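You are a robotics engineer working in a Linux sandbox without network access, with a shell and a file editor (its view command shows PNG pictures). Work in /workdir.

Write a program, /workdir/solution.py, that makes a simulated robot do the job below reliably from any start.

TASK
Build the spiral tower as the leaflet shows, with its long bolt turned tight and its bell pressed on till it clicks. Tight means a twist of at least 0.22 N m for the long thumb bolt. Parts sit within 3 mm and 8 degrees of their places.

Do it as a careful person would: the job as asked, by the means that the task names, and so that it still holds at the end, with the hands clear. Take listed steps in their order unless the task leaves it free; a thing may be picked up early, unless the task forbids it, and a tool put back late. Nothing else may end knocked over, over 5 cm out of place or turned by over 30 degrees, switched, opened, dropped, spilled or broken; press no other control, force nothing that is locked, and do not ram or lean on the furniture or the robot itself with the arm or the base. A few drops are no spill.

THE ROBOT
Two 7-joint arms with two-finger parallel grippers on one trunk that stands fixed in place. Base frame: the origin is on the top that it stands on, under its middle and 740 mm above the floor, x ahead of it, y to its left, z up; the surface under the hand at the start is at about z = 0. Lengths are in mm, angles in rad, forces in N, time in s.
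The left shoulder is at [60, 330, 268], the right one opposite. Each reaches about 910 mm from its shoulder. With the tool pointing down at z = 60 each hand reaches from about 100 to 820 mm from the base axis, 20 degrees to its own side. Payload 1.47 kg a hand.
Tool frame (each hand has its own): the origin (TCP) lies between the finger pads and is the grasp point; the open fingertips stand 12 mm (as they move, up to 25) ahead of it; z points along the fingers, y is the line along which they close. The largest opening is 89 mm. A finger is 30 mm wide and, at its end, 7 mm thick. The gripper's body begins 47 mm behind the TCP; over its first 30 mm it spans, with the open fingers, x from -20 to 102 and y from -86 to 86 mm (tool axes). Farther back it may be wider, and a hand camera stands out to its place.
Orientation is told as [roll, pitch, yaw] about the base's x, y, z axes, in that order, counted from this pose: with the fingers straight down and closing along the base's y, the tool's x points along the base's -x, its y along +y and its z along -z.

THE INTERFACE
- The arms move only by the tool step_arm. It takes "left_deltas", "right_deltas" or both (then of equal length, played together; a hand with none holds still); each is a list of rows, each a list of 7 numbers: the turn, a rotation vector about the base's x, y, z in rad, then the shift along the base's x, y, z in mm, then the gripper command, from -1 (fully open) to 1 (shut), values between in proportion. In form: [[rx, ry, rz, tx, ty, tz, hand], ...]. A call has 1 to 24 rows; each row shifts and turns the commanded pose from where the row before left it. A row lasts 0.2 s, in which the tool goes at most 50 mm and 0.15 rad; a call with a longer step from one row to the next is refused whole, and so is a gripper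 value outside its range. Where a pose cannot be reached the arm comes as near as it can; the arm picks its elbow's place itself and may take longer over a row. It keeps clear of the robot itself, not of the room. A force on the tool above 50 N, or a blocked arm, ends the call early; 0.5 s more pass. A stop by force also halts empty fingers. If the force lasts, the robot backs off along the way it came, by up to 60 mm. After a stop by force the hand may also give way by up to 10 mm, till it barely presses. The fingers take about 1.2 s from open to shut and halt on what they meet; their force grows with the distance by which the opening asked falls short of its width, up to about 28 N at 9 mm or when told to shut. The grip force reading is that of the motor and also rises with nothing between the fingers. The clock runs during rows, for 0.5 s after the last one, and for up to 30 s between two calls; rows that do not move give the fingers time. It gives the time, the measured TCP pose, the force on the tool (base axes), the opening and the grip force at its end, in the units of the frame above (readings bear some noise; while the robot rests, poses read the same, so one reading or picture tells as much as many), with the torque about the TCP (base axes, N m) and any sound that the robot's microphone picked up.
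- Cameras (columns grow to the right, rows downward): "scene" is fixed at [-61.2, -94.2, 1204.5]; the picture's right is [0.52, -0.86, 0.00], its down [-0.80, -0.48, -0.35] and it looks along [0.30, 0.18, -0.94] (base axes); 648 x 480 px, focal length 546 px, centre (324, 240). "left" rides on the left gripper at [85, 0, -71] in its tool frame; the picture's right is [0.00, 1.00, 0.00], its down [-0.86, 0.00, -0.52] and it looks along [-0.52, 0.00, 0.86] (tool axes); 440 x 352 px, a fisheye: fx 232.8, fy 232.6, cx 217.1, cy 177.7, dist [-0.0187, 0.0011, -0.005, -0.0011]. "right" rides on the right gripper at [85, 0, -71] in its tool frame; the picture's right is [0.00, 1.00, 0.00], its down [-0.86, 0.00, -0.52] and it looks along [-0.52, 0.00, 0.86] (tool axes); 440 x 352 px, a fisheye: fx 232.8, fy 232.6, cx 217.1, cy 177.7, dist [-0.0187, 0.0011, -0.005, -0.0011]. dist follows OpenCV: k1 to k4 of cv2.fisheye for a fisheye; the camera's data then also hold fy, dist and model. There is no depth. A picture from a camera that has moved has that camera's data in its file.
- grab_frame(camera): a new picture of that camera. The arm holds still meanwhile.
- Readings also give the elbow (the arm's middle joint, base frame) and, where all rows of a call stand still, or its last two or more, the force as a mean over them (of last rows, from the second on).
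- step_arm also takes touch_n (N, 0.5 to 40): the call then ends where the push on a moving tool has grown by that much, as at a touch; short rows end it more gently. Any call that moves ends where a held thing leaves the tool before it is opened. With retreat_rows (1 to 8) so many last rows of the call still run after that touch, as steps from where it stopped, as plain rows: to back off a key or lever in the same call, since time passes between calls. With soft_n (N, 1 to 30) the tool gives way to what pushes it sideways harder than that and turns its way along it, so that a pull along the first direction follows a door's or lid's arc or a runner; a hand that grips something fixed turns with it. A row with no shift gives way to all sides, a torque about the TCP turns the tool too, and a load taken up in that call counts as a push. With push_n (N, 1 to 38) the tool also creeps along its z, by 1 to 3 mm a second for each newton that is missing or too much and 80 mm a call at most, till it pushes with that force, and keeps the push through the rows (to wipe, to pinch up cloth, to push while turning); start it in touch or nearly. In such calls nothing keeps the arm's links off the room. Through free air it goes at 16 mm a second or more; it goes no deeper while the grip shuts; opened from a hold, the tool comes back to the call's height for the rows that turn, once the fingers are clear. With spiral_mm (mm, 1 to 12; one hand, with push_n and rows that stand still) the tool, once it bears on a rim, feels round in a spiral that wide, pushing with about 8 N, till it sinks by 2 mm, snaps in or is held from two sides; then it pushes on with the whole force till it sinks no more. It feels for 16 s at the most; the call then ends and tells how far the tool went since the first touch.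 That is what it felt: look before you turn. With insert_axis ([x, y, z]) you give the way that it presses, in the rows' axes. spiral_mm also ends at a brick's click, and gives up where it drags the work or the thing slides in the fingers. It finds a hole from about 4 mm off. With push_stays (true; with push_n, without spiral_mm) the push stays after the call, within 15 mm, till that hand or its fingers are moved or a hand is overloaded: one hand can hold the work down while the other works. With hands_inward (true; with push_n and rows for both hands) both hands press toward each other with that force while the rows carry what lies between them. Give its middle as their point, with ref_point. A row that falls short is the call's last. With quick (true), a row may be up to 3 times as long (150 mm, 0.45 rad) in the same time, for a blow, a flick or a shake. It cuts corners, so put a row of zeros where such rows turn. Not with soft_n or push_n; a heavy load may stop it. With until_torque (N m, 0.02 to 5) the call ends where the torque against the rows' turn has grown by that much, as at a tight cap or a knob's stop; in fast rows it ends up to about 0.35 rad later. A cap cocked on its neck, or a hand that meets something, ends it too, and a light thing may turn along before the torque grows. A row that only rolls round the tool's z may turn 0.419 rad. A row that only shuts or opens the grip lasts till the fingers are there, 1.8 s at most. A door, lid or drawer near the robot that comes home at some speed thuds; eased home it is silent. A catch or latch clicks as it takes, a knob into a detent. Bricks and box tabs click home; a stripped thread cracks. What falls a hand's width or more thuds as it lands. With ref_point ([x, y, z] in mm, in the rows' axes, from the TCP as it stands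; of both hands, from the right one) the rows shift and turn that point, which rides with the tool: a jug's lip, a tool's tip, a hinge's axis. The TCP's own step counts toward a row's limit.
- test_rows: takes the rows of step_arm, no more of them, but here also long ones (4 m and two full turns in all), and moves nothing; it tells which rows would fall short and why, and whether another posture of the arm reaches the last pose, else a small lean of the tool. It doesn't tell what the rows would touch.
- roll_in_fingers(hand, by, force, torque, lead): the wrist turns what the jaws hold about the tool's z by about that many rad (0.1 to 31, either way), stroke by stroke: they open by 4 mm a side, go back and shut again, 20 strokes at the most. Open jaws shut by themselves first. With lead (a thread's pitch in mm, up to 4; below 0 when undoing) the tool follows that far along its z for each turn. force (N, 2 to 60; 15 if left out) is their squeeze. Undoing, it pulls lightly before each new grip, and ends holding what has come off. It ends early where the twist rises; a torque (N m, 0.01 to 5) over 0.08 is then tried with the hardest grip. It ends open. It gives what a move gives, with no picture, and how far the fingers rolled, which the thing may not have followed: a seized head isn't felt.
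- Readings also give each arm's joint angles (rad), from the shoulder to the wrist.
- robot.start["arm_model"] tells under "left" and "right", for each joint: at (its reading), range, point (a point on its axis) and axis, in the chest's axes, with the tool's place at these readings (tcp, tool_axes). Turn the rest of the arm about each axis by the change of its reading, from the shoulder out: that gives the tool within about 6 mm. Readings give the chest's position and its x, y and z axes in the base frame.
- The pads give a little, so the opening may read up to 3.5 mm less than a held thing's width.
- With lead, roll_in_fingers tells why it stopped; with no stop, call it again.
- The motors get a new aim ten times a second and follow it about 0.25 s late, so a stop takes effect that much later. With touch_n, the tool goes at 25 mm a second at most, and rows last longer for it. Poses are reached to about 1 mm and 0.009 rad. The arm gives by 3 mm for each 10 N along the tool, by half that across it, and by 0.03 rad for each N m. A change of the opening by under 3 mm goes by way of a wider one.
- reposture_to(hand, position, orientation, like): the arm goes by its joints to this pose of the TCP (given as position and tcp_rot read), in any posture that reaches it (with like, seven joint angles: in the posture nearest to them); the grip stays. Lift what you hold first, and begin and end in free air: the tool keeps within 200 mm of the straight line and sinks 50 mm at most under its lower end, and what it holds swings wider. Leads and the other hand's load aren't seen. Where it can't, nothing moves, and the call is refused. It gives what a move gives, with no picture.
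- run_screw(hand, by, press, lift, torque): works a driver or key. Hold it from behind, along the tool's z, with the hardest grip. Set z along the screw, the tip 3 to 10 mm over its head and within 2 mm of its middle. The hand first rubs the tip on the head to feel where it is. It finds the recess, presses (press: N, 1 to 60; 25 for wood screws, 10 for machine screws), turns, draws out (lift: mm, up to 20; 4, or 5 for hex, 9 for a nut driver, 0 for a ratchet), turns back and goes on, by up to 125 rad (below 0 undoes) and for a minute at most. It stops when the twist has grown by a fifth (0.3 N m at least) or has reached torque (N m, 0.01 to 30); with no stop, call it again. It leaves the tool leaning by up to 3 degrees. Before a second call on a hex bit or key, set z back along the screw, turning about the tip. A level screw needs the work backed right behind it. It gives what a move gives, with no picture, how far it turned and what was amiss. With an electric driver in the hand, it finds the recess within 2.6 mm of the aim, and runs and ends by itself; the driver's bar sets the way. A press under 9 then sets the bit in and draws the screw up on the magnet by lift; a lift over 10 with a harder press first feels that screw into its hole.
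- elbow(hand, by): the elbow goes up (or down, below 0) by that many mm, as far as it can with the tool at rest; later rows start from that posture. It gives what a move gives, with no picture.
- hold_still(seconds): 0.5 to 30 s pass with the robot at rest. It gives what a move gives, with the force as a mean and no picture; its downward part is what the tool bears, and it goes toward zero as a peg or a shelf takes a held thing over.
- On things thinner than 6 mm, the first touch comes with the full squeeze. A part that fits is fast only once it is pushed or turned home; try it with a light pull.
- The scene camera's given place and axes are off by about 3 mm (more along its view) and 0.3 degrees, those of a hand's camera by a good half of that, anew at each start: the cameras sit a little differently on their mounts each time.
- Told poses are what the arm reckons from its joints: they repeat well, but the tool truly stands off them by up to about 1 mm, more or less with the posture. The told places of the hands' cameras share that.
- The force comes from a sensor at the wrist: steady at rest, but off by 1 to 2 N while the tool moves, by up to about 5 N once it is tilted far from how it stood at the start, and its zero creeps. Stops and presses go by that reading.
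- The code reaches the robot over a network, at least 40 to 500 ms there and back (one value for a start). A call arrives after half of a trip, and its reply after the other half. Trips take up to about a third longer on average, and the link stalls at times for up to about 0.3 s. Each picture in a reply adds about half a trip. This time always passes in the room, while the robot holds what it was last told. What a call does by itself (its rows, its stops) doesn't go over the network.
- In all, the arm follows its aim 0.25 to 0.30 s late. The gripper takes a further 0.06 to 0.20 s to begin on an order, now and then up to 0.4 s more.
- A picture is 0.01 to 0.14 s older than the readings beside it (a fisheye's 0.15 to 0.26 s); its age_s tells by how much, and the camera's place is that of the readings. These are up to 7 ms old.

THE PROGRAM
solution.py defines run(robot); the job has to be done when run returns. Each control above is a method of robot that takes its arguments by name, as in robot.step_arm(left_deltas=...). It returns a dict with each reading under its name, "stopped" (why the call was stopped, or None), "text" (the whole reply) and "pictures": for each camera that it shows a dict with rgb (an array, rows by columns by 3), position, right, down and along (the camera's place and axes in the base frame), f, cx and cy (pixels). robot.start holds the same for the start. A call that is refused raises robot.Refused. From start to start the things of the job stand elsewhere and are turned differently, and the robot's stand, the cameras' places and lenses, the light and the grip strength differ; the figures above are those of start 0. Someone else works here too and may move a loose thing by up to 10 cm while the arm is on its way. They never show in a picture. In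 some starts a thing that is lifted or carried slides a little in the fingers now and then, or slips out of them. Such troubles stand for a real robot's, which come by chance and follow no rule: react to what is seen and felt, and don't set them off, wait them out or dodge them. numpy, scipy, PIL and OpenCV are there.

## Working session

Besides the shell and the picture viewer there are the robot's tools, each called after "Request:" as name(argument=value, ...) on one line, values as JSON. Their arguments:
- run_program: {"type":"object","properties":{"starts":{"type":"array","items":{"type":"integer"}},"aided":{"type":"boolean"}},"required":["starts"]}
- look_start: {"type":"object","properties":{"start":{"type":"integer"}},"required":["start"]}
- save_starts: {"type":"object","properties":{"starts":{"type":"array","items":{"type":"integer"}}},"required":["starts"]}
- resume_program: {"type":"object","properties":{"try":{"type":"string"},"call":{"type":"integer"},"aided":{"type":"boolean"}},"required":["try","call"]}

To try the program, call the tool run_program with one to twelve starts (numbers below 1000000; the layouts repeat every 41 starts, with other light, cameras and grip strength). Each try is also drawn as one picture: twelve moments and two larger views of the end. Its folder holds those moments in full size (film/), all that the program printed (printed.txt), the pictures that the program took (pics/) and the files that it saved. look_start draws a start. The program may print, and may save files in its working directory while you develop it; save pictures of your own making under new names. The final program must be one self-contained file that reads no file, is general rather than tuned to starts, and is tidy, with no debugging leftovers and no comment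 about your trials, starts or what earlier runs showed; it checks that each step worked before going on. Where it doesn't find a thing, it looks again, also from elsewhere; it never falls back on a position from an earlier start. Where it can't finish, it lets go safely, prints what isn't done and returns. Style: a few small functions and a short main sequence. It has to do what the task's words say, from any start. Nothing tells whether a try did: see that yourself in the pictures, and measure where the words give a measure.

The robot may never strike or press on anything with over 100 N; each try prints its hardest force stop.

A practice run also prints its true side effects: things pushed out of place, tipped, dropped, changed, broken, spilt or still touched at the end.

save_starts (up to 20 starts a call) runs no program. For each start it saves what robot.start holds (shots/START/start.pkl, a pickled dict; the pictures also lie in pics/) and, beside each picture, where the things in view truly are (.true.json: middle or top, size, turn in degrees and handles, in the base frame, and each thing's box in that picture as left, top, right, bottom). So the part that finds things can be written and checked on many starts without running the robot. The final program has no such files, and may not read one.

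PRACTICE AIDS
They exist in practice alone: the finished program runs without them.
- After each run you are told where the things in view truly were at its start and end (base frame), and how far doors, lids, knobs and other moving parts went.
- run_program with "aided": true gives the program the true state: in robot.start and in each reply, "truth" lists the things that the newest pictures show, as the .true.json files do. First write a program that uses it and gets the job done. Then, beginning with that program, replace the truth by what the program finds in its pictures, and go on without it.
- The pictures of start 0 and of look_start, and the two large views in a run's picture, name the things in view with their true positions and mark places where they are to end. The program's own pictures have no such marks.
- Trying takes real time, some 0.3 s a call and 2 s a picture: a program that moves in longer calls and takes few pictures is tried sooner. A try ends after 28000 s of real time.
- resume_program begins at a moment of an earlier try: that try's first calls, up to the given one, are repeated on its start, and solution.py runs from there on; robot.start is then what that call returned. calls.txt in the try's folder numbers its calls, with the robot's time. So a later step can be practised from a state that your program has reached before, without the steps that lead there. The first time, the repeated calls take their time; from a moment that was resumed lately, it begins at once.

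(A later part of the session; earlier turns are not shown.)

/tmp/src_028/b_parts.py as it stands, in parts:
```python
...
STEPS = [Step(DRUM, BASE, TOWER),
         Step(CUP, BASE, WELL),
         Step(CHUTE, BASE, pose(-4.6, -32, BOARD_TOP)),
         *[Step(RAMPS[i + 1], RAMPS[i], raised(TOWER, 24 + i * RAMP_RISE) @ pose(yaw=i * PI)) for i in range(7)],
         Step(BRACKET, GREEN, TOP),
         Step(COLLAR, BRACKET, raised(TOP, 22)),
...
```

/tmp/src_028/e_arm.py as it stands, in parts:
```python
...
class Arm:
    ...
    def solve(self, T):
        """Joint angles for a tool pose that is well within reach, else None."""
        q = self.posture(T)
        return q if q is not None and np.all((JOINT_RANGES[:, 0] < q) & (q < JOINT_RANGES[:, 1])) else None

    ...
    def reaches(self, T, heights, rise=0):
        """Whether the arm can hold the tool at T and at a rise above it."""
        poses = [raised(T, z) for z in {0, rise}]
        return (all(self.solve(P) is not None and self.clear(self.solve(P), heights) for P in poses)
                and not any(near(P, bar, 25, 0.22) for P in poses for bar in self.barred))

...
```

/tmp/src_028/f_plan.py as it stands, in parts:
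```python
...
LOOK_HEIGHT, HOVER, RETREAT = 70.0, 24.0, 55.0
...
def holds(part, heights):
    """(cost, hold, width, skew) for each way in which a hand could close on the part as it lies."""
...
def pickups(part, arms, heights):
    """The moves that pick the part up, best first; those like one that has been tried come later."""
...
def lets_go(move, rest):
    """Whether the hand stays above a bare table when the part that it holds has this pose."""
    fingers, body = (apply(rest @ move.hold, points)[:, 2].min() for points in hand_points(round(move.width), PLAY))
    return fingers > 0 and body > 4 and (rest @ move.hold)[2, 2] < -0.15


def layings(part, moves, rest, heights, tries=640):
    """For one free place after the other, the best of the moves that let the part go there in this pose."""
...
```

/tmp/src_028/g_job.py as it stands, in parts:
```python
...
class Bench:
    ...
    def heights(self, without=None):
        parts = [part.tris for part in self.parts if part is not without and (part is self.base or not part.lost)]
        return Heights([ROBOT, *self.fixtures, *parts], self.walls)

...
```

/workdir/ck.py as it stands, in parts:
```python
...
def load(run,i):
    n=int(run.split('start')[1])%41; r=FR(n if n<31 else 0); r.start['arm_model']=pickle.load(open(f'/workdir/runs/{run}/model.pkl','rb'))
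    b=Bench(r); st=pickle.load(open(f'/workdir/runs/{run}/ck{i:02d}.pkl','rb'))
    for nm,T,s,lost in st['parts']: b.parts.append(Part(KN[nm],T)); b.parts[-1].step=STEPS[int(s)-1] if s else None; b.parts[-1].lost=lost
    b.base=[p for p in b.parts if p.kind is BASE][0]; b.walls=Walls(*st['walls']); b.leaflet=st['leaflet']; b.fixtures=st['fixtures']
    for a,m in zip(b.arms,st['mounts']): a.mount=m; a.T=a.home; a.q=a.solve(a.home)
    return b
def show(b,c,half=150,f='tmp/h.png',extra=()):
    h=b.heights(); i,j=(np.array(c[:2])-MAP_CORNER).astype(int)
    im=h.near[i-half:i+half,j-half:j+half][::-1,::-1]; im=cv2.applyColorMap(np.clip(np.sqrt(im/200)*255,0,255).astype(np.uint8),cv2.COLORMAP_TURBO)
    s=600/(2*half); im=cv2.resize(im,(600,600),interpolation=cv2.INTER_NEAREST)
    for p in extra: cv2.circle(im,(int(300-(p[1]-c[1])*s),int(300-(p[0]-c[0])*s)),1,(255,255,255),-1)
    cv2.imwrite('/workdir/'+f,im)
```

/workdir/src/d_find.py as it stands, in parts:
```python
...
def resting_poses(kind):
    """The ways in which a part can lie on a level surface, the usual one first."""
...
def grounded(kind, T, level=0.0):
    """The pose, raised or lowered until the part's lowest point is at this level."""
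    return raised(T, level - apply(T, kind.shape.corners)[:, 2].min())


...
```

```bash
cd /workdir && cat src/g_job.py src/h_work.py
```

```text
# ---------------------------------------------------------------- the bench and what stands on it

class Bench:
    def __init__(self, robot):
        self.robot, self.arms = robot, [Arm(robot, "left"), Arm(robot, "right")]
        for arm, other in (self.arms, self.arms[::-1]):
            arm.neighbour = other.balls(other.solve(other.home))
        self.parts, self.base, self.leaflet = [], None, []
        self.walls, self.fixtures = Walls(-470, 800, 665), [apply(pose(475, y), LEAFLET) for y in (-220, 0, 220)]

    def heights(self, without=None):
        parts = [part.tris for part in self.parts if part is not without and (part is self.base or not part.lost)]
        return Heights([ROBOT, *self.fixtures, *parts], self.walls)

    def now(self):
        return max(arm.time for arm in self.arms)

    def built(self):
        return [part for part in self.parts if part.step]

    def open_steps(self):
        return [step for step in STEPS if step not in [part.step for part in self.parts]]

    def go(self, arm, goal):
        """Sends the other arm home and this one to a pose."""
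        for mover, T in [(other, other.home) for other in self.arms if other is not arm] + [(arm, goal)]:
            if not near(mover.T, T, 8, 0.1):
                heights = self.heights(without=mover.load)
                mover.draw_clear(Heights(self.fixtures[:1], self.walls), heights)
                mover.go(T, heights)

    def look(self, arm):
        return arm.look(self.leaflet)

    def toward(self, part, view):
        """The view, knowing which other parts may stand in front of this one."""
        view = copy.copy(view)
        view.hidden = view.hidden + [other.tris for other in self.parts if other is not part and not other.lost
                                     and norm(other.middle[:2] - part.middle[:2]) < 170]
        return view

    def view_from(self, station, turns, arms=None):
        """A view down a station's z, with the camera in the first of these turns that a hand manages; or None."""
        heights = self.heights()
        for turn, arm in itertools.product(turns, arms or sorted(self.arms, key=lambda a: norm(a.shoulder - station[:3, 3]))):
            T = station @ pose(yaw=-arm.outward * turn, pitch=0.54) @ DOWN @ pose(*-CAMERA)
            if arm.reaches(T, heights) and heights.under_hand(T, FULLY_OPEN) > 35:
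                with contextlib.suppress(NoWay):
                    self.go(arm, T)
                    arm.grip(FULLY_OPEN)
                    return self.look(arm)
        return None

    def sweep(self, x, height):
        """Views along the whole table; both hands look at its middle, where their fingers hide something."""
        left, right = self.arms
        rows = self.walls.right + np.linspace(170, 1070, 6)
        places = [(y, right) for y in rows[rows < 90]] + [(y, left) for y in rows[rows > -180][::-1]]
        views = [self.view_from(pose(x, y, height), (1.57, 2.4, PI, -2.4, -1.57), [arm]) for y, arm in places]
        return list(filter(None, views))

    def outlooks(self, point):
        """One set of views after the other: from above a point, then of the whole table from new places."""
        station = pose(np.clip(point[0], 200, 520), max(point[1], self.walls.right + 130), 310)
        for turns in (1.57, 2.4, PI, 0.8), (-1.57, -2.4, -0.8):
            yield list(filter(None, [self.view_from(station, turns)]))
        for x, height in (290, 270), (470, 330), (380, 340):
            yield self.sweep(x, height)

    def surround(self, point):
        """Close views of a point from up to three sides."""
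        heights = self.heights()

        def view_from_side(bearing):
            stations = [pose(*point, bearing + aside, slant) @ pose(z=distance) for aside in (0, 0.6, -0.6)
                        for slant, distance in ((0.55, 200), (0.3, 260), (0.8, 260))]
            return first(self.view_from(station, (PI, 2.4, -2.4)) for station in stations
                         if heights.above(np.linspace(station[:3, 3], point, 40)[:32]) > 0)

        return list(itertools.islice(filter(None, map(view_from_side, np.array([1, 2, 3, 0]) * PI / 2)), 3))

    def survey(self):
        """Finds the walls, the leaflet, the trays and all the parts, and calibrates both hand cameras."""
        right, self.parts = self.arms[1], []
        start = View(self.robot.start["pictures"]["right"], right, [hand_tris(right.T, right.width), ROBOT])
        self.walls = self.walls._replace(right=border([Plan(start)], 1, -440, -1000) or min(-470, right.T[1, 3] - 100))
        views = self.sweep(380, 340)
        self.map_room(views)
        self.parts = [self.base] = self.identify([BASE], views)
        if self.base.lost:
            self.refind_base()
        for arm in self.arms:
            self.calibrate(arm)
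        for view in views:
            view.frame = view.told @ view.arm.mount
        for tray in spot([Plan(view) for view in views], [TRAY, TRAY], [], self.heights()):
            T = refine(views, TRAY.shape, pose(*tray.T[:2, 3], 0, wrap(4 * heading(tray.T)) / 4), [5, 5, 0.1, 1e-3, 1e-3, 0.05])
            self.fixtures += [apply(T, TRAY.shape.tris)] + [apply(T, HOLDERS)] * int(T[1, 3] < self.base.T[1, 3])
            note("tray", T[:2, 3], heading(T))  # DEV
        self.parts = self.parts + self.identify(KINDS[1:], views)
        for part in self.parts:
            if part.lost:
                self.refind(part)

    def identify(self, kinds, views):
        """A part for each of these kinds; one that the views do not show counts as lost."""
        parts, missing = spot([Plan(view) for view in views], kinds, self.parts, self.heights()), list(kinds)
        for part in parts:
            missing.remove(part.kind)
        return parts + [Part(kind, pose(350), lost=True) for kind in missing]

    def map_room(self, views):
        stand = find_leaflet([Plan(view) for view in views])
        self.fixtures = [apply(stand, LEAFLET)]
        self.leaflet = [apply(stand @ pose(pitch=LEAFLET_LEAN), box(-5, 5, -208, 208, -5, 315))]
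        for view in views:
            view.hidden += self.leaflet
        plans = [Plan(view) for view in views]
        self.walls = Walls(border(plans, 1, -440, -1000) or self.walls.right, border(plans, 1, 380, 1000) or 800,
                           border(plans, 0, 620, 900) or self.walls.front)
        note("walls", np.array(self.walls), stand[:2, 3])  # DEV

    def calibrate(self, arm):
        """Measures how the arm's camera sits from pictures all round the base."""
        heights, toward = self.heights(), self.base.middle[:2] - arm.shoulder[:2]
        middle = arm.shoulder[:2] + toward * np.clip(norm(toward), 300, 620) / norm(toward)
        middle[0] = min(middle[0], 380)
        bearing, views = np.arctan2(*(middle - arm.shoulder[:2])[::-1]), []
        for turn, z in ((0.7, 190), (2.3, 120), (4.0, 190), (5.6, 120)):
            T = pose(*middle, z, bearing + turn) @ DOWN
            if arm.reaches(T, heights) and heights.under_hand(T, FULLY_OPEN) > 30:
                self.go(arm, T)
                views.append(self.look(arm))
        arm.mount, self.base.T = calibrate(views, BASE.shape, self.base.T)
        note("mount", arm.side, twist_between(np.eye(4), arm.mount) * [1, 1, 1, 57, 57, 57], self.base.T[:3, 3], heading(self.base.T), np.array([match(v, BASE.shape, self.base.T) for v in views]))  # DEV

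    def refind(self, part, seat=None):
        """Finds a part anew that is not where it was; looks at its seat too, and first if it was last seen there."""
        known, heights = [other for other in self.parts if not other.lost], self.heights()
        hunches = [] if seat is None else [Part(part.kind, seat)]
        sighted = (rough for views in self.outlooks(part.middle)
                   for rough in spot([Plan(view) for view in views], [part.kind] * 2, known, heights, fallen=True))
        order = (hunches, sighted) if hunches and norm((seat - part.T)[:2, 3]) < 30 else (sighted, hunches)
        found = first(self.examine(rough, known, heights) for rough in itertools.chain(*order))
        if not found:
            raise Trouble("the " + part.kind.name + " is not to be found")
        part.T, part.lost = unspun(part.kind, found.T), False

    def examine(self, rough, known, heights):
        """The part as close views from all round show it, or None if they do not bear it out."""
        kind, views = rough.kind, [self.toward(rough, view) for view in self.surround(rough.middle)]
        seeds = [rough] + [part for view in views
                           for _, part in Plan(view).without(known, kind.colour).sightings(kind, heights, True)
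                           if norm(part.middle - rough.middle) < 60]

        def possible(T):
            points, in_tower = apply(T, kind.shape.corners), kind is BOLT and T[2, 2] > 0.99
            return (points[:, 2].min() > -3 and np.mean(points[:, 2] < heights.floor(points.mean(0)) - 2) < 0.25
                    and (in_tower or heights.buried(apply(T, kind.shape.points)) < 0.36))

        poses, fit = [T for seed in seeds for T in (seed.T, seed.turned_round())], (0, rough.T)
        for up in sorted({round(T[2, 2]) for T in poses}, reverse=True):
            fit = best_fit(views, kind.shape, [T for T in poses if round(T[2, 2]) == up], possible, fit)
        fit = best_fit(views, kind.shape, [Part(kind, fit[1]).turned_over()], possible, fit)
        T = best_fit(views, kind.shape, [raised(fit[1], z) for z in (-8, -4, 0, 4, 8)], possible, fit)[1]
        for view in views: note("examine", kind.name, len(seeds), match(view, kind.shape, T), len(view.edges(kind.shape, T)), Part(kind, T).middle, T[:3, 2], keep=(view, kind.name, T))  # DEV
        scores = sorted(match(view, kind.shape, T) for view in views)
        return Part(kind, T) if views and possible(T) and np.mean(scores[-2:]) > 0.38 else None

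    def refind_base(self):
        """Finds the base anew; with parts on it, which hide its bosses, it is taken not to have turned right round."""
        loose = [part for part in self.parts if not (part.lost or part.step)]
        found = first(first(spot([Plan(view) for view in views], [BASE], loose, self.heights()))
                      for views in self.outlooks(self.base.middle))
        if not found:
            raise Trouble("the base is not to be found")
        backward = self.built() and not near(found.T, self.base.T, np.inf, PI / 2)
        self.move_base(found.turned_round() if backward else found.T)
        self.base.lost = False

    def move_base(self, T):
        shift = T @ inv(self.base.T)
        for part in [self.base, *self.built()]:
            part.T = shift @ part.T

    def track_base(self, view):
        """Follows the base, which gives a little when parts are pushed onto it."""
        view = self.toward(self.base, view)
        if len(view.edges(BASE.shape, self.base.T)) < 60:
            return
        T = refine([view], BASE.shape, shuffle(view, BASE.shape, self.base.T, 7, 0.03), [3, 3, 0.05, 1e-3, 1e-3, 0.05])
        note("base", match(view, BASE.shape, T), len(view.edges(BASE.shape, T)), twist_between(self.base.T, T)[[0, 1, 5]] * [1, 1, 57])  # DEV
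        if match(view, BASE.shape, T) < 0.35:
            self.base.lost = True
            raise Trouble("the base has moved")
        self.move_base(T)

    def locate(self, arm, part, span):
        """Fits a loose part's pose to a close view, level on its floor if it seems so; tells how well it matches."""
        view, kind, floor = self.toward(part, self.look(arm)), part.kind, self.heights(without=part).floor(part.middle)
        guesses = [part.T]
        if part.T[2, 2] > 0.995:
            guesses[:0] = [pose(*part.T[:2, 3], floor, heading(part.T) + turn) for turn in (0, PI)[:1 + (kind is CHUTE)]]
        elif any(rest[2, :3] @ part.T[2, :3] > 0.995 for rest in resting_poses(kind)):
            guesses[:0] = [grounded(kind, part.T, floor)]
        options = []
        for rank, guess in enumerate(guesses):
            flat = polish(view, kind, guess, span)
            free = refine([view], kind.shape, flat, [3, 3, 2.5, 0.06, 0.06, 0.1], (6, 5, 4, 4, 3, 3, 2, 2))
            options += [(match(view, kind.shape, T) - doubt - 0.015 * rank, T) for T, doubt in ((flat, 0), (free, 0.05))]
        score, T = max(options, key=lambda option: option[0])
        note("locate", kind.name, np.array([o[0] for o in options]), T[:3, 3], twist_between(part.T, T), keep=(view, kind.name, T))  # DEV
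        part.T = unspun(kind, T)
        return score


# ---------------------------------------------------------------- handling parts

def fetch(bench, part, place):
    """Takes the part into a grip in which it can be seated, laying it down elsewhere first if need be."""
    seen = False
    for _ in range(14):
        if part.lost:
            bench.refind(part, bench.base.T @ place)
        move = next_move(part, bench.base.T @ place, bench.arms, bench.heights(), bench.heights(without=part))
        if move is None:
            part.lost = True
            raise Trouble("no grip suits the " + part.kind.name)
        note("plan", move.arm.side, move.cost, move.seats, move.width, move.hold[:3, 3], move.hold[:3, 2], move.goal[:3, 3], move.goal[2, 2])  # DEV
        above = raised(part.T @ move.hold, LOOK_HEIGHT)
        if not seen or not near(move.arm.T, above, 15, 0.25):
            seen = approach(bench, move, above, part)
            continue
        pick(bench, move, part)
        if move.seats:
            return move
        lay(bench, move.arm, move.goal)
        part.tried, seen = part.tried[:-1], False
    raise Trouble("could not get hold of the " + part.kind.name)


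def approach(bench, move, above, part):
    """Brings the hand above a part, open just enough for it; tells whether it got there and saw the part."""
    arm, opening = move.arm, move.width + PLAY
    if opening < arm.width:
        arm.grip(opening)
    try:
        bench.go(arm, above)
    except NoWay:
        return False
    arm.grip(opening)
    part.lost = bench.locate(arm, part, 7) < 0.36
    return not part.lost


def pick(bench, move, part):
    """Closes the hand on a part and measures how it lies in the fingers."""
    arm, T, before = move.arm, part.T @ move.hold, part.T
    part.tried.append(move)
    arm.grip(move.width + PLAY)
    arm.move(raised(T, 50))
    stopped = arm.line(raised(T, 14), touch_n=8)
    if not stopped:
        arm.settle(raised(T, 14))
        stopped = arm.line(T, 2, touch_n=8)
    note("down", stopped and stopped[:50], twist_between(T, arm.T), arm.force)  # DEV
    if arm.T[2, 3] > T[2, 3] + 3.5:
        part.lost = True
        raise Trouble("the fingers met something at the " + part.kind.name)
    arm.grip(0)
    note("gripped", arm.width)  # DEV
    score = bench.locate(arm, part, 3)
    if abs(arm.width - move.width) > min(5, 0.6 * move.width) or score < 0.25:
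        part.lost = True
        raise Trouble("the fingers missed the " + part.kind.name)
    if part.T[:3, 0] @ before[:3, 0] < 0:
        raise Trouble("the " + part.kind.name + " lies the other way round")
    arm.load, part.origin = part, part.T
    part.held, part.width, part.clarity = inv(arm.T) @ part.T, arm.width, score


def sight_load(bench, arm):
    """Takes a picture and corrects how the part lies in the fingers; gives the view, and whether it has slid."""
    part, shape, view = arm.load, arm.load.kind.shape, bench.look(arm)
    if abs(arm.width - part.width) > min(5, 0.6 * part.width):
        raise Trouble("the " + part.kind.name + " has slipped")
    expected = arm.T @ part.held
    doubt = [3, 3, 0.7, 0.02, 0.02, 0.1] if part.kind is BOLT else [0.4, 0.4, 2, 0.02, 0.02, 0.03]
    part.T = refine([view], shape, expected, doubt, (6, 5, 4, 3, 2, 2, 2))
    note("in hand", arm.width, match(view, shape, part.T), twist_between(expected, part.T), keep=(view, part.kind.name, part.T))  # DEV
    if match(view, shape, part.T) < 0.8 * part.clarity:
        pads = arm.T @ pose(z=fingertip(arm.width) - 5, roll=PI / 2)
        slid = refine([view], shape, shuffle(view, shape, expected, 10, 0.65, pads), doubt)
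        note("slid", match(view, shape, slid), twist_between(part.held, inv(arm.T) @ slid), keep=(view, part.kind.name, slid))  # DEV
        if match(view, shape, slid) > match(view, shape, part.T) + 0.08:
            part.T = slid
    part.held = inv(arm.T) @ part.T
    return view, not near(expected, part.T, 15 if part.kind is BOLT else 4, 0.12)


def release(arm, way=35 * UP):
    """Takes the push off the held part, lets it go and draws the hand away."""
    part, arm.load = arm.load, None
    part.T = arm.T @ part.held
    if arm.force[2] > 4:
        arm.rows([[0, 0, 0.33 * arm.force[2], 0, 0, 0]])
    arm.grip(arm.width + PLAY + 2)
    arm.back_off(way)


def lay(bench, arm, place):
    """Sets the held part down gently; one that may not have come to rest in that pose counts as lost."""
    part = arm.load
    bench.go(arm, raised(place, HOVER + 30) @ inv(part.held))
    if sight_load(bench, arm)[1]:
        raise Trouble("the " + part.kind.name + " has slid in the fingers")
    goal = place @ inv(part.held)
    stopped = arm.line(raised(goal, 8), touch_n=5) or arm.line(raised(goal, -1), 1.5, touch_n=3)
    note("lay", stopped and stopped[:50], twist_between(goal, arm.T))  # DEV
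    part.lost = arm.T[2, 3] > goal[2, 3] + 6 or not lies_as_usual(part.kind, place)
    release(arm, -RETREAT * arm.T[:3, 2])
    part.T = place


def put_back(bench, arm):
    """Lays the held part on a free place; failing that, straight below the hand."""
    part = arm.load
    with contextlib.suppress(NoWay):
        if abs(arm.width - part.width) < 5:
            move = tipping(part, [Move(0, arm, inv(part.held), arm.width)], bench.heights(without=part), PI)
            return lay(bench, arm, move.goal if move else part.origin)
    arm.line(raised(arm.T, 15 - arm.T[2, 3]), touch_n=5)
    part.lost = True
    return release(arm)


# ---------------------------------------------------------------- building

def sight_tip(bench, arm, collar):
    """Holds the bolt's tip in front of the collar, where it stands out, and corrects how the bolt hangs; gives the view."""
    bolt = arm.load
    tip = apply(arm.T, bolt.held[:3, 3])
    sight = apply(arm.T, CAMERA) - tip
    arm.move(pose(*apply(collar.T, 8 * UP) + 14 * sight / sight[2] - tip) @ arm.T)
    view = bench.look(arm)
    bolt.T = find_tip(view, arm.T @ bolt.held)
    note("tip", twist_between(arm.T @ bolt.held, bolt.T), keep=(view, bolt.kind.name, bolt.T))  # DEV
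    bolt.held = inv(arm.T) @ bolt.T
    return view


def aim(bench, arm, receiver, place):
    """The seat's pose, from a view that shows the held part, the base and the part that receives it."""
    view, slid = sight_load(bench, arm)
    if slid or match(view, arm.load.kind.shape, arm.load.T) < 0.2:
        raise Trouble("the " + arm.load.kind.name + " has slid in the fingers")
    bench.track_base(view)
    shape, T, least = receiver.kind.shape, receiver.T, 0.05
    if arm.load.kind is BOLT:
        sight_tip(bench, arm, receiver)
        view = sight_tip(bench, arm, receiver)
        T, least = shuffle(bench.toward(receiver, view), shape, T, 5, 0), 0.3
    view = bench.toward(receiver, view)
    T = refine([view], shape, T, [1, 1, 0.05, 1e-3, 1e-3, 0.015], (3, 3, 2, 2, 2))
    note("aim", match(view, shape, T), len(view.edges(shape, T)), twist_between(receiver.T, T)[[0, 1, 5]] * [1, 1, 57], keep=(view, receiver.kind.name, T))  # DEV
    if receiver.step and (len(view.edges(shape, T)) > 90 and match(view, shape, T) < least or not near(T, receiver.T, 5, PI)):
        receiver.step, receiver.lost = None, True
        raise Trouble("the " + receiver.kind.name + " has left its seat")
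    seat = T @ inv(receiver.T) @ bench.base.T @ place
    return seat @ pose(yaw=heading(inv(T) @ receiver.T) / 2)   # half way back to true, so that play does not add up


def insert(arm, seat):
    """Lowers the held part onto its seat, feeling round for it if it meets a rim; tells whether it is down."""
    part, kind = arm.load, arm.load.kind
    goal, arm.clicked = seat @ inv(part.held), False

    def is_down():
        return arm.clicked if kind is BELL else -4 < (arm.T - goal)[2, 3] <= 2

    arm.settle(raised(goal, kind.socket + 3), part.held[:3, 3])
    arm.line(raised(goal, -kind.push / 2), 1.5, touch_n=kind.push)
    note("insert", twist_between(seat, arm.T @ part.held), arm.force)  # DEV
    if not is_down() and (arm.T - goal)[2, 3] > -4 and arm.width > part.width - 5:
        arm.rows([np.zeros(6)] * 2, push_n=kind.push + 3, spiral_mm=3, insert_axis=[0, 0, -1])
        note("spiral", twist_between(seat, arm.T @ part.held))  # DEV
    return is_down()


def thread(arm, seat):
    """Lowers the bolt through the tower, dabbing round where its tip meets a rim; tells whether it is down."""
    held, height = arm.load.held, BOLT_LENGTH
    for aside in [(0, 0)] + [(2.2 * np.cos(a), 2.2 * np.sin(a)) for a in np.radians([0, 120, 240, 60, 180, 300])]:
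        goal = pose(*aside) @ seat @ inv(held)
        arm.settle(raised(goal, height + 3), held[:3, 3])
        if not arm.line(raised(goal, height - 14), 1.5, touch_n=BOLT.push):
            arm.line(goal, 3, touch_n=BOLT.push)
        height = (arm.T - goal)[2, 3]
        note("thread", twist_between(seat, arm.T @ held), arm.force)  # DEV
        if height < 12:
            return True
        arm.move(raised(arm.T, 3))
    return False


def shows_seated(bench, view, part, place, slack):
    """Whether a view shows the part on its seat, no higher than the slack allows."""
    bench.track_base(view)
    view, seat, shape = bench.toward(part, view), bench.base.T @ place, part.kind.shape
    turns = np.arange(6) * PI / 18 if part.kind is BOLT else [0]
    fits = [refine([view], shape, raised(seat, height) @ pose(yaw=turn), [0.7, 0.7, 2, 0.02, 0.02, 0.04])
            for height in (0, 5, 10) for turn in turns]
    T = max(fits, key=lambda T: match(view, shape, T) - 0.004 * (T - seat)[2, 3])
    note("after", np.array([match(view, shape, T) for T in fits[:3]]), match(view, shape, T), twist_between(seat, T), keep=(view, part.kind.name, T))  # DEV
    return match(view, shape, T) > 0.3 and (T - seat)[2, 3] < slack and norm((T - seat)[:2, 3]) < 3


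def is_seated(bench, arm, part, place, slack=3):
    """Looks whether the part is on its seat: from where the hand is and, in doubt, from other sides."""
    if shows_seated(bench, bench.look(arm), part, place, slack):
        return True
    verdicts = [shows_seated(bench, view, part, place, slack) for view in bench.surround(part.middle)]
    return 2 * sum(verdicts) > len(verdicts)


def fit(bench, step):
    """Fetches a part for a step of the leaflet and seats it."""
    kind = step.kind
    receiver = max((p for p in [bench.base, *bench.built()] if p.kind is step.onto), key=lambda p: p.T[2, 3])
    part = min((p for p in bench.parts if p.kind is kind and not p.step),
               key=lambda p: (not (p.lost or p.tried), norm(p.middle - bench.base.middle)))
    move = fetch(bench, part, step.place)
    move = seating(kind, [move._replace(hold=inv(part.held))], bench.base.T @ step.place, bench.heights(without=part)) or move
    arm, place = move.arm, inv(bench.base.T) @ move.goal
    for _ in range(3):
        bench.go(arm, raised(bench.base.T @ place, kind.socket + HOVER) @ inv(part.held))
        seat = aim(bench, arm, receiver, place)
        if thread(arm, seat) if kind is BOLT else insert(arm, seat):
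            break
        arm.move(raised(seat, kind.socket + HOVER) @ inv(part.held))
    else:
        raise Trouble("the " + kind.name + " does not go in")
    release(arm)
    part.lost = not is_seated(bench, arm, part, place, 14 if kind is BOLT else 3)
    if part.lost:
        raise Trouble("the " + kind.name + " does not sit on its seat")
    part.T, part.step = bench.base.T @ place, step


def complete(bench, step):
    """Does a step of the leaflet, and before it any earlier one whose part has come off again."""
    while step in bench.open_steps():
        fit(bench, bench.open_steps()[0])


def tighten(bench):
    """Takes the bolt's knob from above and turns it down until the twist is well over what the task asks."""
    bolt = next(part for part in bench.built() if part.kind is BOLT)
    heights, knob = bench.heights(), pose(z=150 + fingertip(33))
    grips = [(arm, bolt.T @ knob @ pose(yaw=i * PI / 6) @ DOWN) for arm in bench.arms for i in range(12)]
    grips = [(arm, T) for arm, T in grips if arm.reaches(T, heights, 45)]
    if not grips:
        raise Trouble("the bolt's knob is out of reach")
    arm, T = min(grips, key=lambda grip: strain(*grip, 33) + abs(grip[0].solve(grip[1])[6]))
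    on_bolt = inv(bolt.T) @ T
    bench.go(arm, raised(T, 45))
    arm.grip(50)
    bench.track_base(bench.look(arm))
    arm.move(bolt.T @ on_bolt, touch_n=8)
    stopped = first(arm.read(bench.robot.roll_in_fingers(hand=arm.side, by=25, force=15, torque=0.32, lead=1.0))
                    for _ in range(4))
    note("roll", stopped, arm.T[:3, 3])  # DEV
    arm.grip(50)
    arm.back_off(45 * UP)
    if "torque asked" not in str(stopped) or not is_seated(bench, arm, bolt, bolt.step.place, 4):
        raise Trouble("the bolt is not down and tight")


def recover(bench):
    """Notes a part that has dropped, puts back one that is still held, and frees the fingers."""
    for arm in bench.arms:
        if arm.load:
            arm.wait(6)
        if arm.load and arm.width < 2:
            arm.load.lost, arm.load = True, None
        if arm.load:
            put_back(bench, arm)
        elif arm.command > 0.99:
            arm.grip(arm.width + PLAY)
    if bench.base and bench.base.lost:
        bench.refind_base()


def attempt(bench, action, *arguments):
    """Does a step, recovering and trying again where it goes wrong, for a quarter of an hour at most."""
    deadline = bench.now() + 900
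    for arm in bench.arms:
        arm.barred = []
    for tries_left in range(9, -1, -1):
        try:
            recover(bench)
            return action(bench, *arguments)
        except Trouble as trouble:
            note("TROUBLE", trouble)  # DEV
            if not tries_left or bench.now() > deadline:
                raise


def withdraw(bench):
    """Lets go of what is still held and takes the hands out of the way."""
    with contextlib.suppress(Trouble):
        attempt(bench, lambda _: None)
    for arm in bench.arms:
        with contextlib.suppress(Trouble):
            arm.go(arm.home, bench.heights())


def run(robot):
    bench = Bench(robot)
    try:
        attempt(bench, Bench.survey)
        for step in STEPS:
            attempt(bench, complete, step)
            if step.kind is BOLT:
                attempt(bench, tighten)
    except (Trouble, robot.Refused) as trouble:
        missing = ", ".join(step.kind.name for step in bench.open_steps())
        print(f"Not done, because {trouble}. Still to be fitted: {missing}.")
    withdraw(bench)
```

```bash
cd /workdir && cat src/e_arm.py; cat ck.py why.py fall.py stress.py
```

```text
# ---------------------------------------------------------------- the hand and the room round it

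DOWN = np.diag([-1.0, 1.0, -1.0, 1.0])
CAMERA = np.array([85.0, 0.0, -71.0])
FULLY_OPEN, PLAY = 89.0, 9.0
BODY = [(-38, 38, -62, 62, -250, -76), (-22, 38, -62, 62, -76, -45), (40, 104, -25, 25, -110, -48),
        (-78, -40, -25, 25, -180, -120)]


class Trouble(Exception):
    """A step did not go as it should."""


class NoWay(Trouble):
    """The hand cannot get to a pose."""


def fingertip(opening):
    """How far the fingers reach ahead of the TCP; they swing forward as they close."""
    return np.sqrt(55 ** 2 - (35.5 - (FULLY_OPEN - opening) / 2) ** 2) - 30


def finger_boxes(opening, tip):
    """Pads, ribs and knuckles as (x0, x1, y0, y1, z0, z1) in the tool frame."""
    y = opening / 2
    one = [(-15, 15, y, y + 7, tip - 40, tip), (-7, 7, y + 7, y + 14, tip - 45, tip - 9),
           (-19, 19, y, y + 42, -80, tip - 42)]
    return [b for x0, x1, y0, y1, z0, z1 in one for b in ((x0, x1, y0, y1, z0, z1), (x0, x1, -y1, -y0, z0, z1))]


def hand_tris(T, opening):
    return apply(T, np.concatenate([box(*b) for b in finger_boxes(opening, fingertip(opening)) + BODY[:2]]))


@functools.lru_cache(None)
def hand_points(width, play):
    """Points that fill the fingers and the rest of a hand that is about to close on this width."""
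    def filled(boxes, spacing):
        return np.array([p for b in boxes for p in itertools.product(
            *[np.linspace(lo, hi, int((hi - lo) / spacing) + 2) for lo, hi in np.reshape(b, (3, 2))])])
    boxes = finger_boxes(width + play, fingertip(width))
    return filled(boxes[:4], 4.5), filled(boxes[4:] + BODY, 18)


class Heights:
    """The height of whatever stands on each square millimetre of the table."""

    def __init__(self, solids, walls):
        tris = np.concatenate(solids)
        tris = tris[np.cross(tris[:, 1] - tris[:, 0], tris[:, 2] - tris[:, 0])[:, 2] > 1e-3]
        tris = tris[np.argsort(tris[..., 2].max(1))]
        exact = fill(np.zeros(MAP_SIZE, np.float32), tris[..., :2] - MAP_CORNER, tris[..., 2].max(1).tolist())
        front, right = (np.array([walls.front, walls.right]) - MAP_CORNER).astype(int)
        exact[front:] = exact[:, :right] = 2000
        self.solids, self.walls = solids, walls
        self.near, self.wide = cv2.dilate(exact, square(3)), cv2.dilate(exact, square(21))
        self.loose = cv2.dilate(exact * (exact < 300), square(51))

    @staticmethod
    def cells(points):
        return tuple(np.moveaxis(np.clip(np.round(points[..., :2] - MAP_CORNER), 0, MAP_SIZE - 1).astype(int), -1, 0))

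    def at(self, points, wide=False):
        return (self.wide if wide else self.near)[self.cells(points)]

    def floor(self, point):
        """The level on which a loose part lies here: that of the table, of a tray or of the base."""
        around = point[:2] + 12 * np.array(list(itertools.product((-1, 0, 1), repeat=2)))
        height = np.median(self.at(around))
        return 0.0 if height < 2 else TRAY_FLOOR if height < BOARD_TOP - 1 else BOARD_TOP

    def met(self, eye, point):
        """The height at which the line of sight to a point first comes close to something."""
        ray = np.linspace(eye, point, 100)
        return np.max(ray[:, 2] * (ray[:, 2] <= self.at(ray, wide=True)))

    def above(self, points, wide=False):
        """The least height of these points over what is below them."""
        return np.min(points[..., 2] - self.at(points, wide))

    def buried(self, points):
        """The share of these points that lie inside or under something."""
        return np.mean(points[:, 2] < self.at(points) - 2)

    def passes(self, points, ample):
        """Whether these points are high enough to travel; if asked, amply clear of all that could be knocked over."""
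        return (self.above(points, wide=True) > 14 and points[:, 2].min() > 45 + 10 * ample
                and not (ample and np.min(points[:, 2] - self.loose[self.cells(points)]) < 36))

    def under_hand(self, T, width):
        """The room left under a hand that stands at T, a little more open than the width."""
        fingers, body = hand_points(round(width), PLAY)
        return min(self.above(apply(T, fingers)), self.above(apply(T, body), wide=True) - 4)


class Walls(NamedTuple):
    right: float
    left: float
    front: float

    def enclose(self, point):
        return self.right < point[1] < self.left and 0 < point[0] < self.front


# ---------------------------------------------------------------- the arms

JOINT_RANGES = np.array([(-2.6, 2.6), (-1.2, 1.8), (-1, 1), (0.65, 3.06), (-1.3, 1.3), (0.2, 2.7), (-2.85, 2.85)])


class Arm:
    def __init__(self, robot, side):
        self.robot, self.side, self.mount = robot, side, np.eye(4)
        self.model = {key: np.array(value, float) for key, value in robot.start["arm_model"][side].items()}
        self.chest = pose(*robot.start["chest position"])
        self.shoulder = apply(self.chest, self.model["point"][0])
        self.outward = np.sign(self.shoulder[1])
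        self.home = pose(*self.shoulder[:2], 550) @ pose(260, yaw=PI) @ DOWN
        self.command, self.load, self.clicked = -1.0, None, False
        self.neighbour, self.solved, self.barred = None, {}, []
        self.read(robot.start)

    def read(self, reply):
        roll, pitch, yaw = reply[self.side + "_tcp_rot"]
        self.T = pose(*reply[self.side + "_position"], yaw, pitch, roll) @ DOWN
        self.q = np.array(reply[self.side + "_joint angles"])
        self.width, self.force = reply[self.side + "_gripper_width"], np.array(reply[self.side + "_contact_force"])
        self.time = reply["time_s"]
        self.clicked |= bool(re.search("heard.*(snap|click)", reply["text"]))
        return reply.get("stopped")

    def chain(self, q):
        """The tool's pose, and a point on and the axis of each joint, at these joint angles."""
        m, R, t, points, axes = self.model, np.eye(3), self.chest[:3, 3], [], []
        for turn, point, axis in zip(Rotation.from_rotvec(m["axis"] * (q - m["at"])[:, None]).as_matrix(),
                                     m["point"], m["axis"]):
            points.append(R @ point + t)
            axes.append(R @ axis)
            R, t = R @ turn, points[-1] - R @ turn @ point
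        T = np.eye(4)
        T[:3, :3], T[:3, 3] = R @ m["tool_axes"].T, R @ m["tcp"] + t
        return T, np.array(points), np.array(axes)

    def bend(self, T):
        """Joint angles, elbow straight up, that put the TCP and the tool's z as in T; the roll is left open."""
        wrist = T[:3, 3] - 247 * T[:3, 2] - self.shoulder
        q = np.array([np.arctan2(wrist[1], wrist[0]) * self.model["axis"][0, 2], 0, 0, 2, 0, 1.2, 0])
        for _ in range(25):
            now, points, axes = self.chain(q)
            miss = np.r_[(T[:3, 3] - now[:3, 3]) / 300, T[:3, 2] - now[:3, 2]]
            if norm(miss) < 2e-3:
                return q
            J = np.c_[np.cross(axes, now[:3, 3] - points) / 300, np.cross(axes, now[:3, 2])].T * (1, 1, 0, 1, 1, 1, 0)
            step = np.linalg.solve(J.T @ J + 1e-3 * np.eye(7), J.T @ miss)
            q = q + step * min(1, 0.5 / abs(step).max())
        return None

    def posture(self, T):
        """Joint angles for a tool pose, whatever the joints' ranges; None if it is too far."""
        key = tuple(np.round(np.r_[T[:3, 3], 200 * T[:3, 2]]))
        if key not in self.solved:
            q = self.bend(T) if norm(T[:3, 3] - 247 * T[:3, 2] - self.shoulder) < 730 else None
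            self.solved[key] = None if q is None else (q, *self.chain(q))
        if self.solved[key] is None:
            return None
        q, now, _, axes = self.solved[key]
        return np.r_[q[:6], np.arctan2(np.cross(now[:3, 0], T[:3, 0]) @ axes[6], now[:3, 0] @ T[:3, 0])]

    def solve(self, T):
        """Joint angles for a tool pose that is well within reach, else None."""
        q = self.posture(T)
        return q if q is not None and np.all((JOINT_RANGES[:, 0] < q) & (q < JOINT_RANGES[:, 1])) else None

    def balls(self, q):
        """Centres and radii of balls that enclose the arm, from the shoulder to the camera."""
        T, at, _ = self.chain(q)
        centres = [at[0], (at[0] + at[2]) / 2, at[3], (at[3] + at[4]) / 2, at[4], at[6], *apply(T, [(0, 0, -70), CAMERA])]
        return np.array(centres), np.array([75, 75, 88, 75, 62, 55, 70, 35])

    def gap(self, q):
        """The room between this arm and the rest of the robot: the mast, and the other arm at its home."""
        (centres, radii), (others, their_radii) = self.balls(q), self.neighbour
        return min(np.min(norm(centres[:, None] - others) - radii[:, None] - their_radii),
                   np.min(norm(centres[:, :2]) - radii) - 20)

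    def clear(self, q, heights, give=0):
        """Whether the arm, with its elbow's broad hinge, is clear of the room and of the robot, but for some give."""
        (centres, radii), (_, at, axes) = self.balls(q), self.chain(q)
        centres, radii = np.vstack([centres[2:6], at[3] + 58 * self.outward * axes[3]]), np.r_[radii[2:6], 52]
        rim = np.array([-UP] + [(np.cos(a), np.sin(a), -0.6) for a in np.arange(12) * PI / 6])
        points = centres[:, None] + (radii[:, None, None] - give) * rim
        return heights.above(points, wide=True) > 0 and self.gap(q) > -give

    def reaches(self, T, heights, rise=0):
        """Whether the arm can hold the tool at T and at a rise above it."""
        poses = [raised(T, z) for z in {0, rise}]
        return (all(self.solve(P) is not None and self.clear(self.solve(P), heights) for P in poses)
                and not any(near(P, bar, 25, 0.22) for P in poses for bar in self.barred))

    def outline(self):
        """Points of the hand and of what it holds, in the tool frame."""
        points = hand_points(round(self.width), 0)
        return np.concatenate([points[0][::3], points[1]] + (
            [apply(self.load.held, self.load.kind.shape.points[::3])] if self.load else []))

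    def rows(self, rows, **options):
        """Runs rows of (shift, turn); tells why they were stopped, if they were."""
        rows = [[*map(float, row[3:]), *map(float, row[:3]), self.command] for row in rows]
        for first in range(0, len(rows), 24):
            stopped = self.read(self.robot.step_arm(**{self.side + "_deltas": rows[first:first + 24]}, **options))
            if stopped:
                return stopped
        return None

    def line(self, T, step=20.0, **options):
        """Moves the tool straight to T."""
        twist = twist_between(self.T, T)
        count = int(max(norm(twist[:3]) / step, norm(twist[3:]) / 0.08)) + 1
        return self.rows([twist / count] * count, **options)

    def move(self, T, step=25.0, **options):
        """Moves the tool straight to T through what should be free air."""
        stopped = self.line(T, step, **options)
        if not stopped and norm(self.T[:3, 3] - T[:3, 3]) > 4:
            stopped = self.line(T, step, **options)
        if stopped:
            raise Trouble(stopped)
        if norm(self.T[:3, 3] - T[:3, 3]) > 6:
            self.barred.append(T)
            raise NoWay("the hand fell short")

    def reposture(self, T):
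        """Goes to T by the joints, so that the elbow stays as planned; tells whether the robot agreed."""
        try:
            stopped = self.read(self.robot.reposture_to(
                hand=self.side, position=T[:3, 3].tolist(), like=self.solve(T).tolist(),
                orientation=Rotation.from_matrix((T @ DOWN)[:3, :3]).as_euler("xyz").tolist()))
        except self.robot.Refused:
            return False
        if stopped:
            self.barred += [T] * ("blocked" in stopped)
            raise Trouble(stopped)
        return True

    def back_off(self, way):
        """Draws the hand away; where the robot shuns that line, by the joints or, gently, a little homeward."""
        T = pose(*way) @ self.T
        try:
            self.move(T)
        except NoWay:
            if self.solve(T) is None or not self.reposture(T):
                homeward = (self.home - T)[:2, 3]
                self.move(pose(*homeward * 60 / max(60, norm(homeward))) @ T, touch_n=6)

    def settle(self, T, point=(0, 0, 0)):
        """Moves to T and corrects until a point that rides with the tool is closely there."""
        for _ in range(4):
            self.move(T, 12)
            if norm((apply(T, point) - apply(self.T, point)) * (1, 1, 0.3)) < 0.35:
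                break

    def grip(self, opening):
        command = float(np.clip(1 - 2 * opening / FULLY_OPEN, -1, 1))
        if command != self.command:
            self.command = command
            self.wait()

    def wait(self, rows=1):
        self.rows([np.zeros(6)] * rows)

    def draw_clear(self, screens, heights):
        """Slides the hand and its load into the open where they are close to a wall or under the leaflet."""
        start, points = self.T, apply(self.T, self.outline())
        if screens.above(points, wide=True) > -3:
            return
        for rise, distance, bearing in itertools.product((6, 30), (15, 30, 45, 60), np.arange(12) * PI / 6):
            shift = distance * np.array([np.cos(bearing), np.sin(bearing), 0])
            path, end = [points + rise * UP + part * shift for part in np.linspace(0, 1, 12)], pose(*shift + rise * UP) @ start
            if screens.above(path[-1], wide=True) > 0 and self.solve(end) is not None and all(
                    heights.buried(later) <= screens.buried(later) <= screens.buried(path[0]) for later in path[1:]):
                note("draw clear", shift, rise)  # DEV
                self.move(raised(start, rise), 5)
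                self.move(end, 5)
                return

    def crossing(self, start, goal, heights, ample, give):
        """The lowest poses above a start and a goal between which the joints can swing, and the goal; or None."""
        outline, levels = self.outline(), np.arange(min(start[2, 3], goal[2, 3]), max(start[2, 3], goal[2, 3], 330) + 60, 15)
        for level, rise in itertools.product(levels, (0, 30) if ample else (0,)):
            ends = at_least(start, level), at_least(raised(goal, rise), level)
            first, last = map(self.solve, ends)
            if start is self.T:
                here, there = self.posture(start), self.posture(ends[0])
                first = self.q if here is None or there is None else self.q + wrap(there - here)
            if first is not None and last is not None and all(
                    heights.passes(apply(self.chain(q)[0], outline), ample)
                    and self.clear(q, heights, give * (norm(q - first) < 0.4))
                    for q in np.linspace(first, last, int(abs(last - first).max() / 0.05) + 2)):
                return *ends, goal
        return None

    def swing(self, over_start, over_goal, goal):
        """Up, across by the joints and down; tells whether the robot agreed."""
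        if over_start[2, 3] > self.T[2, 3] + 2:
            self.back_off((over_start - self.T)[2, 3] * UP)
        if not self.reposture(over_goal):
            return False
        if over_goal[2, 3] > goal[2, 3] + 2:
            self.move(goal)
        return True

    def routes(self, goal, heights):
        """Clear ways to a pose as lists of crossings: direct or by a place near the shoulder; tight ones come last."""
        detours = [[pose(*self.shoulder[:2], z, bearing) @ pose(reach, yaw=PI) @ DOWN]
                   for z, reach, bearing in itertools.product((200, 320), (380, 290), (0, 0.5, -0.5, 1, -1))]
        for (ample, give), stops in itertools.product(((True, 0), (False, 0), (False, 25), (False, 55)), [[]] + detours):
            legs = (self.crossing(*leg, heights, ample, give) for leg in zip([self.T] + stops, stops + [goal]))
            route = list(itertools.takewhile(bool, legs))
            if len(route) > len(stops):
                if not ample or stops: note("route", ample, give, len(stops))  # DEV
                yield route

    def go(self, goal, heights):
        """Travels to a pose; one that cannot be reached is barred from later plans."""
        routes = itertools.islice(self.routes(goal, heights), 2)
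        if not any(all(self.swing(*crossing) for crossing in route) for route in routes):
            self.barred.append(goal)
            note("NoWay", self.side, self.T[:3, 3], goal[:3, 3], goal[:3, 2], self.q, self.solve(goal), bool(self.load))  # DEV
            raise NoWay("there is no clear way")

    def look(self, others=()):
        """A picture taken at rest; the hand and the other given triangles are known to block it."""
        self.wait()
        picture = self.robot.grab_frame(camera=self.side)["pictures"][self.side]
        return View(picture, self, [hand_tris(self.T, self.width), ROBOT, *others])
"""offline: bench from a checkpoint"""
from dev import *
import dev
KN={k.name:k for k in KINDS}
class FR:
    class Refused(Exception): pass
    def __init__(s,n): s.start=pickle.load(open(f'/workdir/shots/{n}/start.pkl','rb'))
def load(run,i):
    n=int(run.split('start')[1])%41; r=FR(n if n<31 else 0); r.start['arm_model']=pickle.load(open(f'/workdir/runs/{run}/model.pkl','rb'))
    b=Bench(r); st=pickle.load(open(f'/workdir/runs/{run}/ck{i:02d}.pkl','rb'))
    for nm,T,s,lost in st['parts']: b.parts.append(Part(KN[nm],T)); b.parts[-1].step=STEPS[int(s)-1] if s else None; b.parts[-1].lost=lost
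    b.base=[p for p in b.parts if p.kind is BASE][0]; b.walls=Walls(*st['walls']); b.leaflet=st['leaflet']; b.fixtures=st['fixtures']
    for a,m in zip(b.arms,st['mounts']): a.mount=m; a.T=a.home; a.q=a.solve(a.home)
    return b
def show(b,c,half=150,f='tmp/h.png',extra=()):
    h=b.heights(); i,j=(np.array(c[:2])-MAP_CORNER).astype(int)
    im=h.near[i-half:i+half,j-half:j+half][::-1,::-1]; im=cv2.applyColorMap(np.clip(np.sqrt(im/200)*255,0,255).astype(np.uint8),cv2.COLORMAP_TURBO)
    s=600/(2*half); im=cv2.resize(im,(600,600),interpolation=cv2.INTER_NEAREST)
    for p in extra: cv2.circle(im,(int(300-(p[1]-c[1])*s),int(300-(p[0]-c[0])*s)),1,(255,255,255),-1)
    cv2.imwrite('/workdir/'+f,im)
"""why.py RUN step [ck] : planner diagnosis"""
from ck import *
run,j=sys.argv[1],int(sys.argv[2]); b=load(run,int(sys.argv[3]) if len(sys.argv)>3 else 99); k,_,place=STEPS[j-(j>13)]
ps=[p for p in b.parts if p.kind is k and not p.seated]; p=min(ps,key=lambda p:norm(p.middle-b.base.middle)) if len(sys.argv)<5 else ps[int(sys.argv[4])]
H,C=b.heights(),b.heights(without=p); seat=b.base.T@place; print(k.name,[q.middle.round() for q in ps],p.T[:3,2],b.walls,'seat',seat[:3,3].round())
hs=list(holds(p,H)); pk=pickups(p,b.arms,H); print('holds',len(hs),'pickups',[(a.side,sum(m.arm is a for m in pk)) for a in b.arms],[(m.arm.side[0],round(float(m.cost),1)) for m in pk[:12]])
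free=Part(k,pose(400,-300)@resting_poses(k)[0]); E=Heights([ROBOT],Walls(-900,900,900))
for c,hold,w,fits in [h for h in holds(free,E) if h[3]][:1]:
  for a in b.arms:
    n=k.turns or 12; Ts=[seat@pose(yaw=2*PI*i/n)@hold for i in range(n)]
    print(a.side,[(int(a.solve(T) is not None),int(a.reaches(T,C,k.socket+HOVER)),round(float(C.under_hand(T,w)))) for T in Ts])
show(b,p.middle,f='tmp/h1.png'); show(b,seat[:3,3],f='tmp/h2.png'); cv2.imwrite('tmp/h.png',np.hstack([cv2.imread('tmp/h1.png'),cv2.imread('tmp/h2.png')])[::2,::2])
"""offline: can the planner set right every kind from every resting pose?"""
from ck import *
import time
rng=np.random.default_rng(int(sys.argv[1]) if len(sys.argv)>1 else 0)
def settle(kind,T):
    # crude toppling: nearest resting pose
    if 1:
        d=T[2,:3]; P=kind.shape.corners-kind.shape.centre
        for it in range(300):
            C=d+rng.normal(size=(20,3))*.02; C[0]=d; C/=norm(C)[:,None]; d=C[(-(C@P.T).min(1)).argmin()]
        if kind.turns!=1: d=np.array([norm(d[:2]),0,d[2]])
        r=max(resting_poses(kind),key=lambda r:r[2,:3]@d)
    return pose(*Part(kind,T).middle[:2],0,rng.uniform(-PI,PI))@r
for run in sys.argv[2:] or ['019_start7']:
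  for si in eval(os.environ.get('SI','(0,1,2,3,10,11,12,13,14,15)')):
    step=STEPS[si]; kind=step.kind
    b=load(run,min(si+(si>12),7 if run=='019_start7' else 99))
    part=[p for p in b.parts if p.kind is kind and not p.step][0]
    for ri,r in enumerate(resting_poses(kind)):
        if (kind,ri) in ((GREEN,2),(GREEN,3),(BRACKET,4)): continue
        if ri==0 or kind in(COLLAR,) or (kind in (POST,BOLT) and ri>1): continue
        h=b.heights(without=part); part.T=pose(rng.uniform(200,500),rng.uniform(-400,400),0,rng.uniform(-PI,PI))@r
        P=[pl for pl in itertools.islice(free_places(part,pose(yaw=rng.uniform(-PI,PI))@r,h),300)]; part.T=P[rng.integers(len(P))]
        out=[]; t0=time.time(); at=part.middle[:2].round()
        for k in range(5):
            m=next_move(part,b.base.T@step.place,b.arms,b.heights(),h)
            if m is None: out.append('NONE'); break
            a,c=(np.degrees(np.arccos(-T[2,2].clip(-1,1)))*np.sign(T[2,0]) for T in (part.T@m.hold,m.goal@m.hold))
            out.append(f'[{m.arm.side[0]} w{m.width:.0f} {a:.0f}>{c:.0f} '+('seat' if m.seats else f'tilt{np.degrees(np.arccos(m.goal[2,2].clip(-1,1))):.0f} z{apply(m.goal,kind.shape.corners)[:,2].min():.0f}')+']')
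            if m.seats: break
            part.T=m.goal if any(r[2,:3]@m.goal[2,:3]>.995 for r in resting_poses(kind)) else raised(settle(kind,m.goal),h.floor(m.goal[:3,3]))
        print(kind.name,ri,at,f'{time.time()-t0:.0f}s',*out,flush=True)
"""offline: a loose part is shifted by up to 10 cm; does the planner still get it to its seat?"""
from ck import *
import time
rng=np.random.default_rng(int(sys.argv[1])); runs=sys.argv[2:]
while 1:
    run=runs[rng.integers(len(runs))]; si=int(rng.choice([0,1,2,3,6,10,11,12,13,14,15])); step=STEPS[si]; kind=step.kind
    try: b=load(run,si+(si>12))
    except FileNotFoundError: continue
    ps=[p for p in b.parts if p.kind is kind and not p.step]
    if not ps: continue
    part=ps[rng.integers(len(ps))]; h=b.heights(without=part); T0=part.T
    if not lies_as_usual(kind,T0): continue
    for _ in range(200):
        a=rng.uniform(0,7); r=rng.uniform(30,100); T=pose(r*np.cos(a),r*np.sin(a))@pose(*part.middle,rng.uniform(-.5,.5))@pose(*-part.middle)@T0
        P=apply(T,kind.shape.points); f=h.at(P,True)
        if f.max()<9.1 and np.ptp(h.at(P))<.1 and P[:,0].min()>40: break
    else: continue
    part.T=grounded(kind,T,h.at(P).max()); at=part.middle[:2].round(); out=[]; t0=time.time()
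    for k in range(4):
        m=next_move(part,b.base.T@step.place,b.arms,b.heights(),h)
        if m is None: out.append('NONE'); pickle.dump((run,si,b.parts.index(part),part.T),open(f'tmp/none_{run}_{si}_{int(at[0])}.pkl','wb')); break
        out.append(f'{m.arm.side[0]}{m.width:.0f}')
        if m.seats: break
        part.T=m.goal
    print(run,si,kind.name,at,f'{time.time()-t0:.0f}s',*out,flush=True)
```

```bash
cd /workdir && cat > tmp/d517.py <<'E'
from ck import *
b=load('031_start517',99)
step=STEPS[2]; k=step.kind
p=[p for p in b.parts if p.kind is k][0]; p.lost=False
print(p.T.round(2), p.middle, b.walls, [a.shoulder for a in b.arms])
print('resting',[r[2,:3].round(2) for r in resting_poses(k)])
H,C=b.heights(),b.heights(without=p); seat=b.base.T@step.place
hs=list(holds(p,H)); print('holds',len(hs))
for c,hold,w,f in hs:
    T=p.T@hold
    print(round(c,2),w,T[:3,3].round(),T[:3,2].round(2),T[:3,0].round(2),[(a.solve(T) is not None, a.reaches(T,H,LOOK_HEIGHT)) for a in b.arms])
pk=pickups(p,b.arms,H); print('pickups',len(pk))
usual=resting_poses(k)[0]
print('lets_go usual',[lets_go(m,usual) for m in pk])
print('shifts',len(list(itertools.islice(layings(p,pk,grounded(k,p.T),C),0,120,7))))
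show(b,p.middle,half=200)
E
OMP_NUM_THREADS=1 PYTHONPATH=. python tmp/d517.py
```

```text
Traceback (most recent call last):
  File "/workdir/tmp/d517.py", line 1, in <module>
    from ck import *
  File "/workdir/ck.py", line 2, in <module>
    from dev import *
  File "/workdir/dev.py", line 3, in <module>
    for f in sorted(glob.glob('/workdir/src/*.py')): exec(compile(open(f).read(),f,'exec'))
                                                     ~~~~^^^^^^^^^^^^^^^^^^^^^^^^^^^^^^^^^^
  File "/workdir/src/a_shapes.py", line 9, in <module>
    import cv2
ModuleNotFoundError: No module named 'cv2'
```

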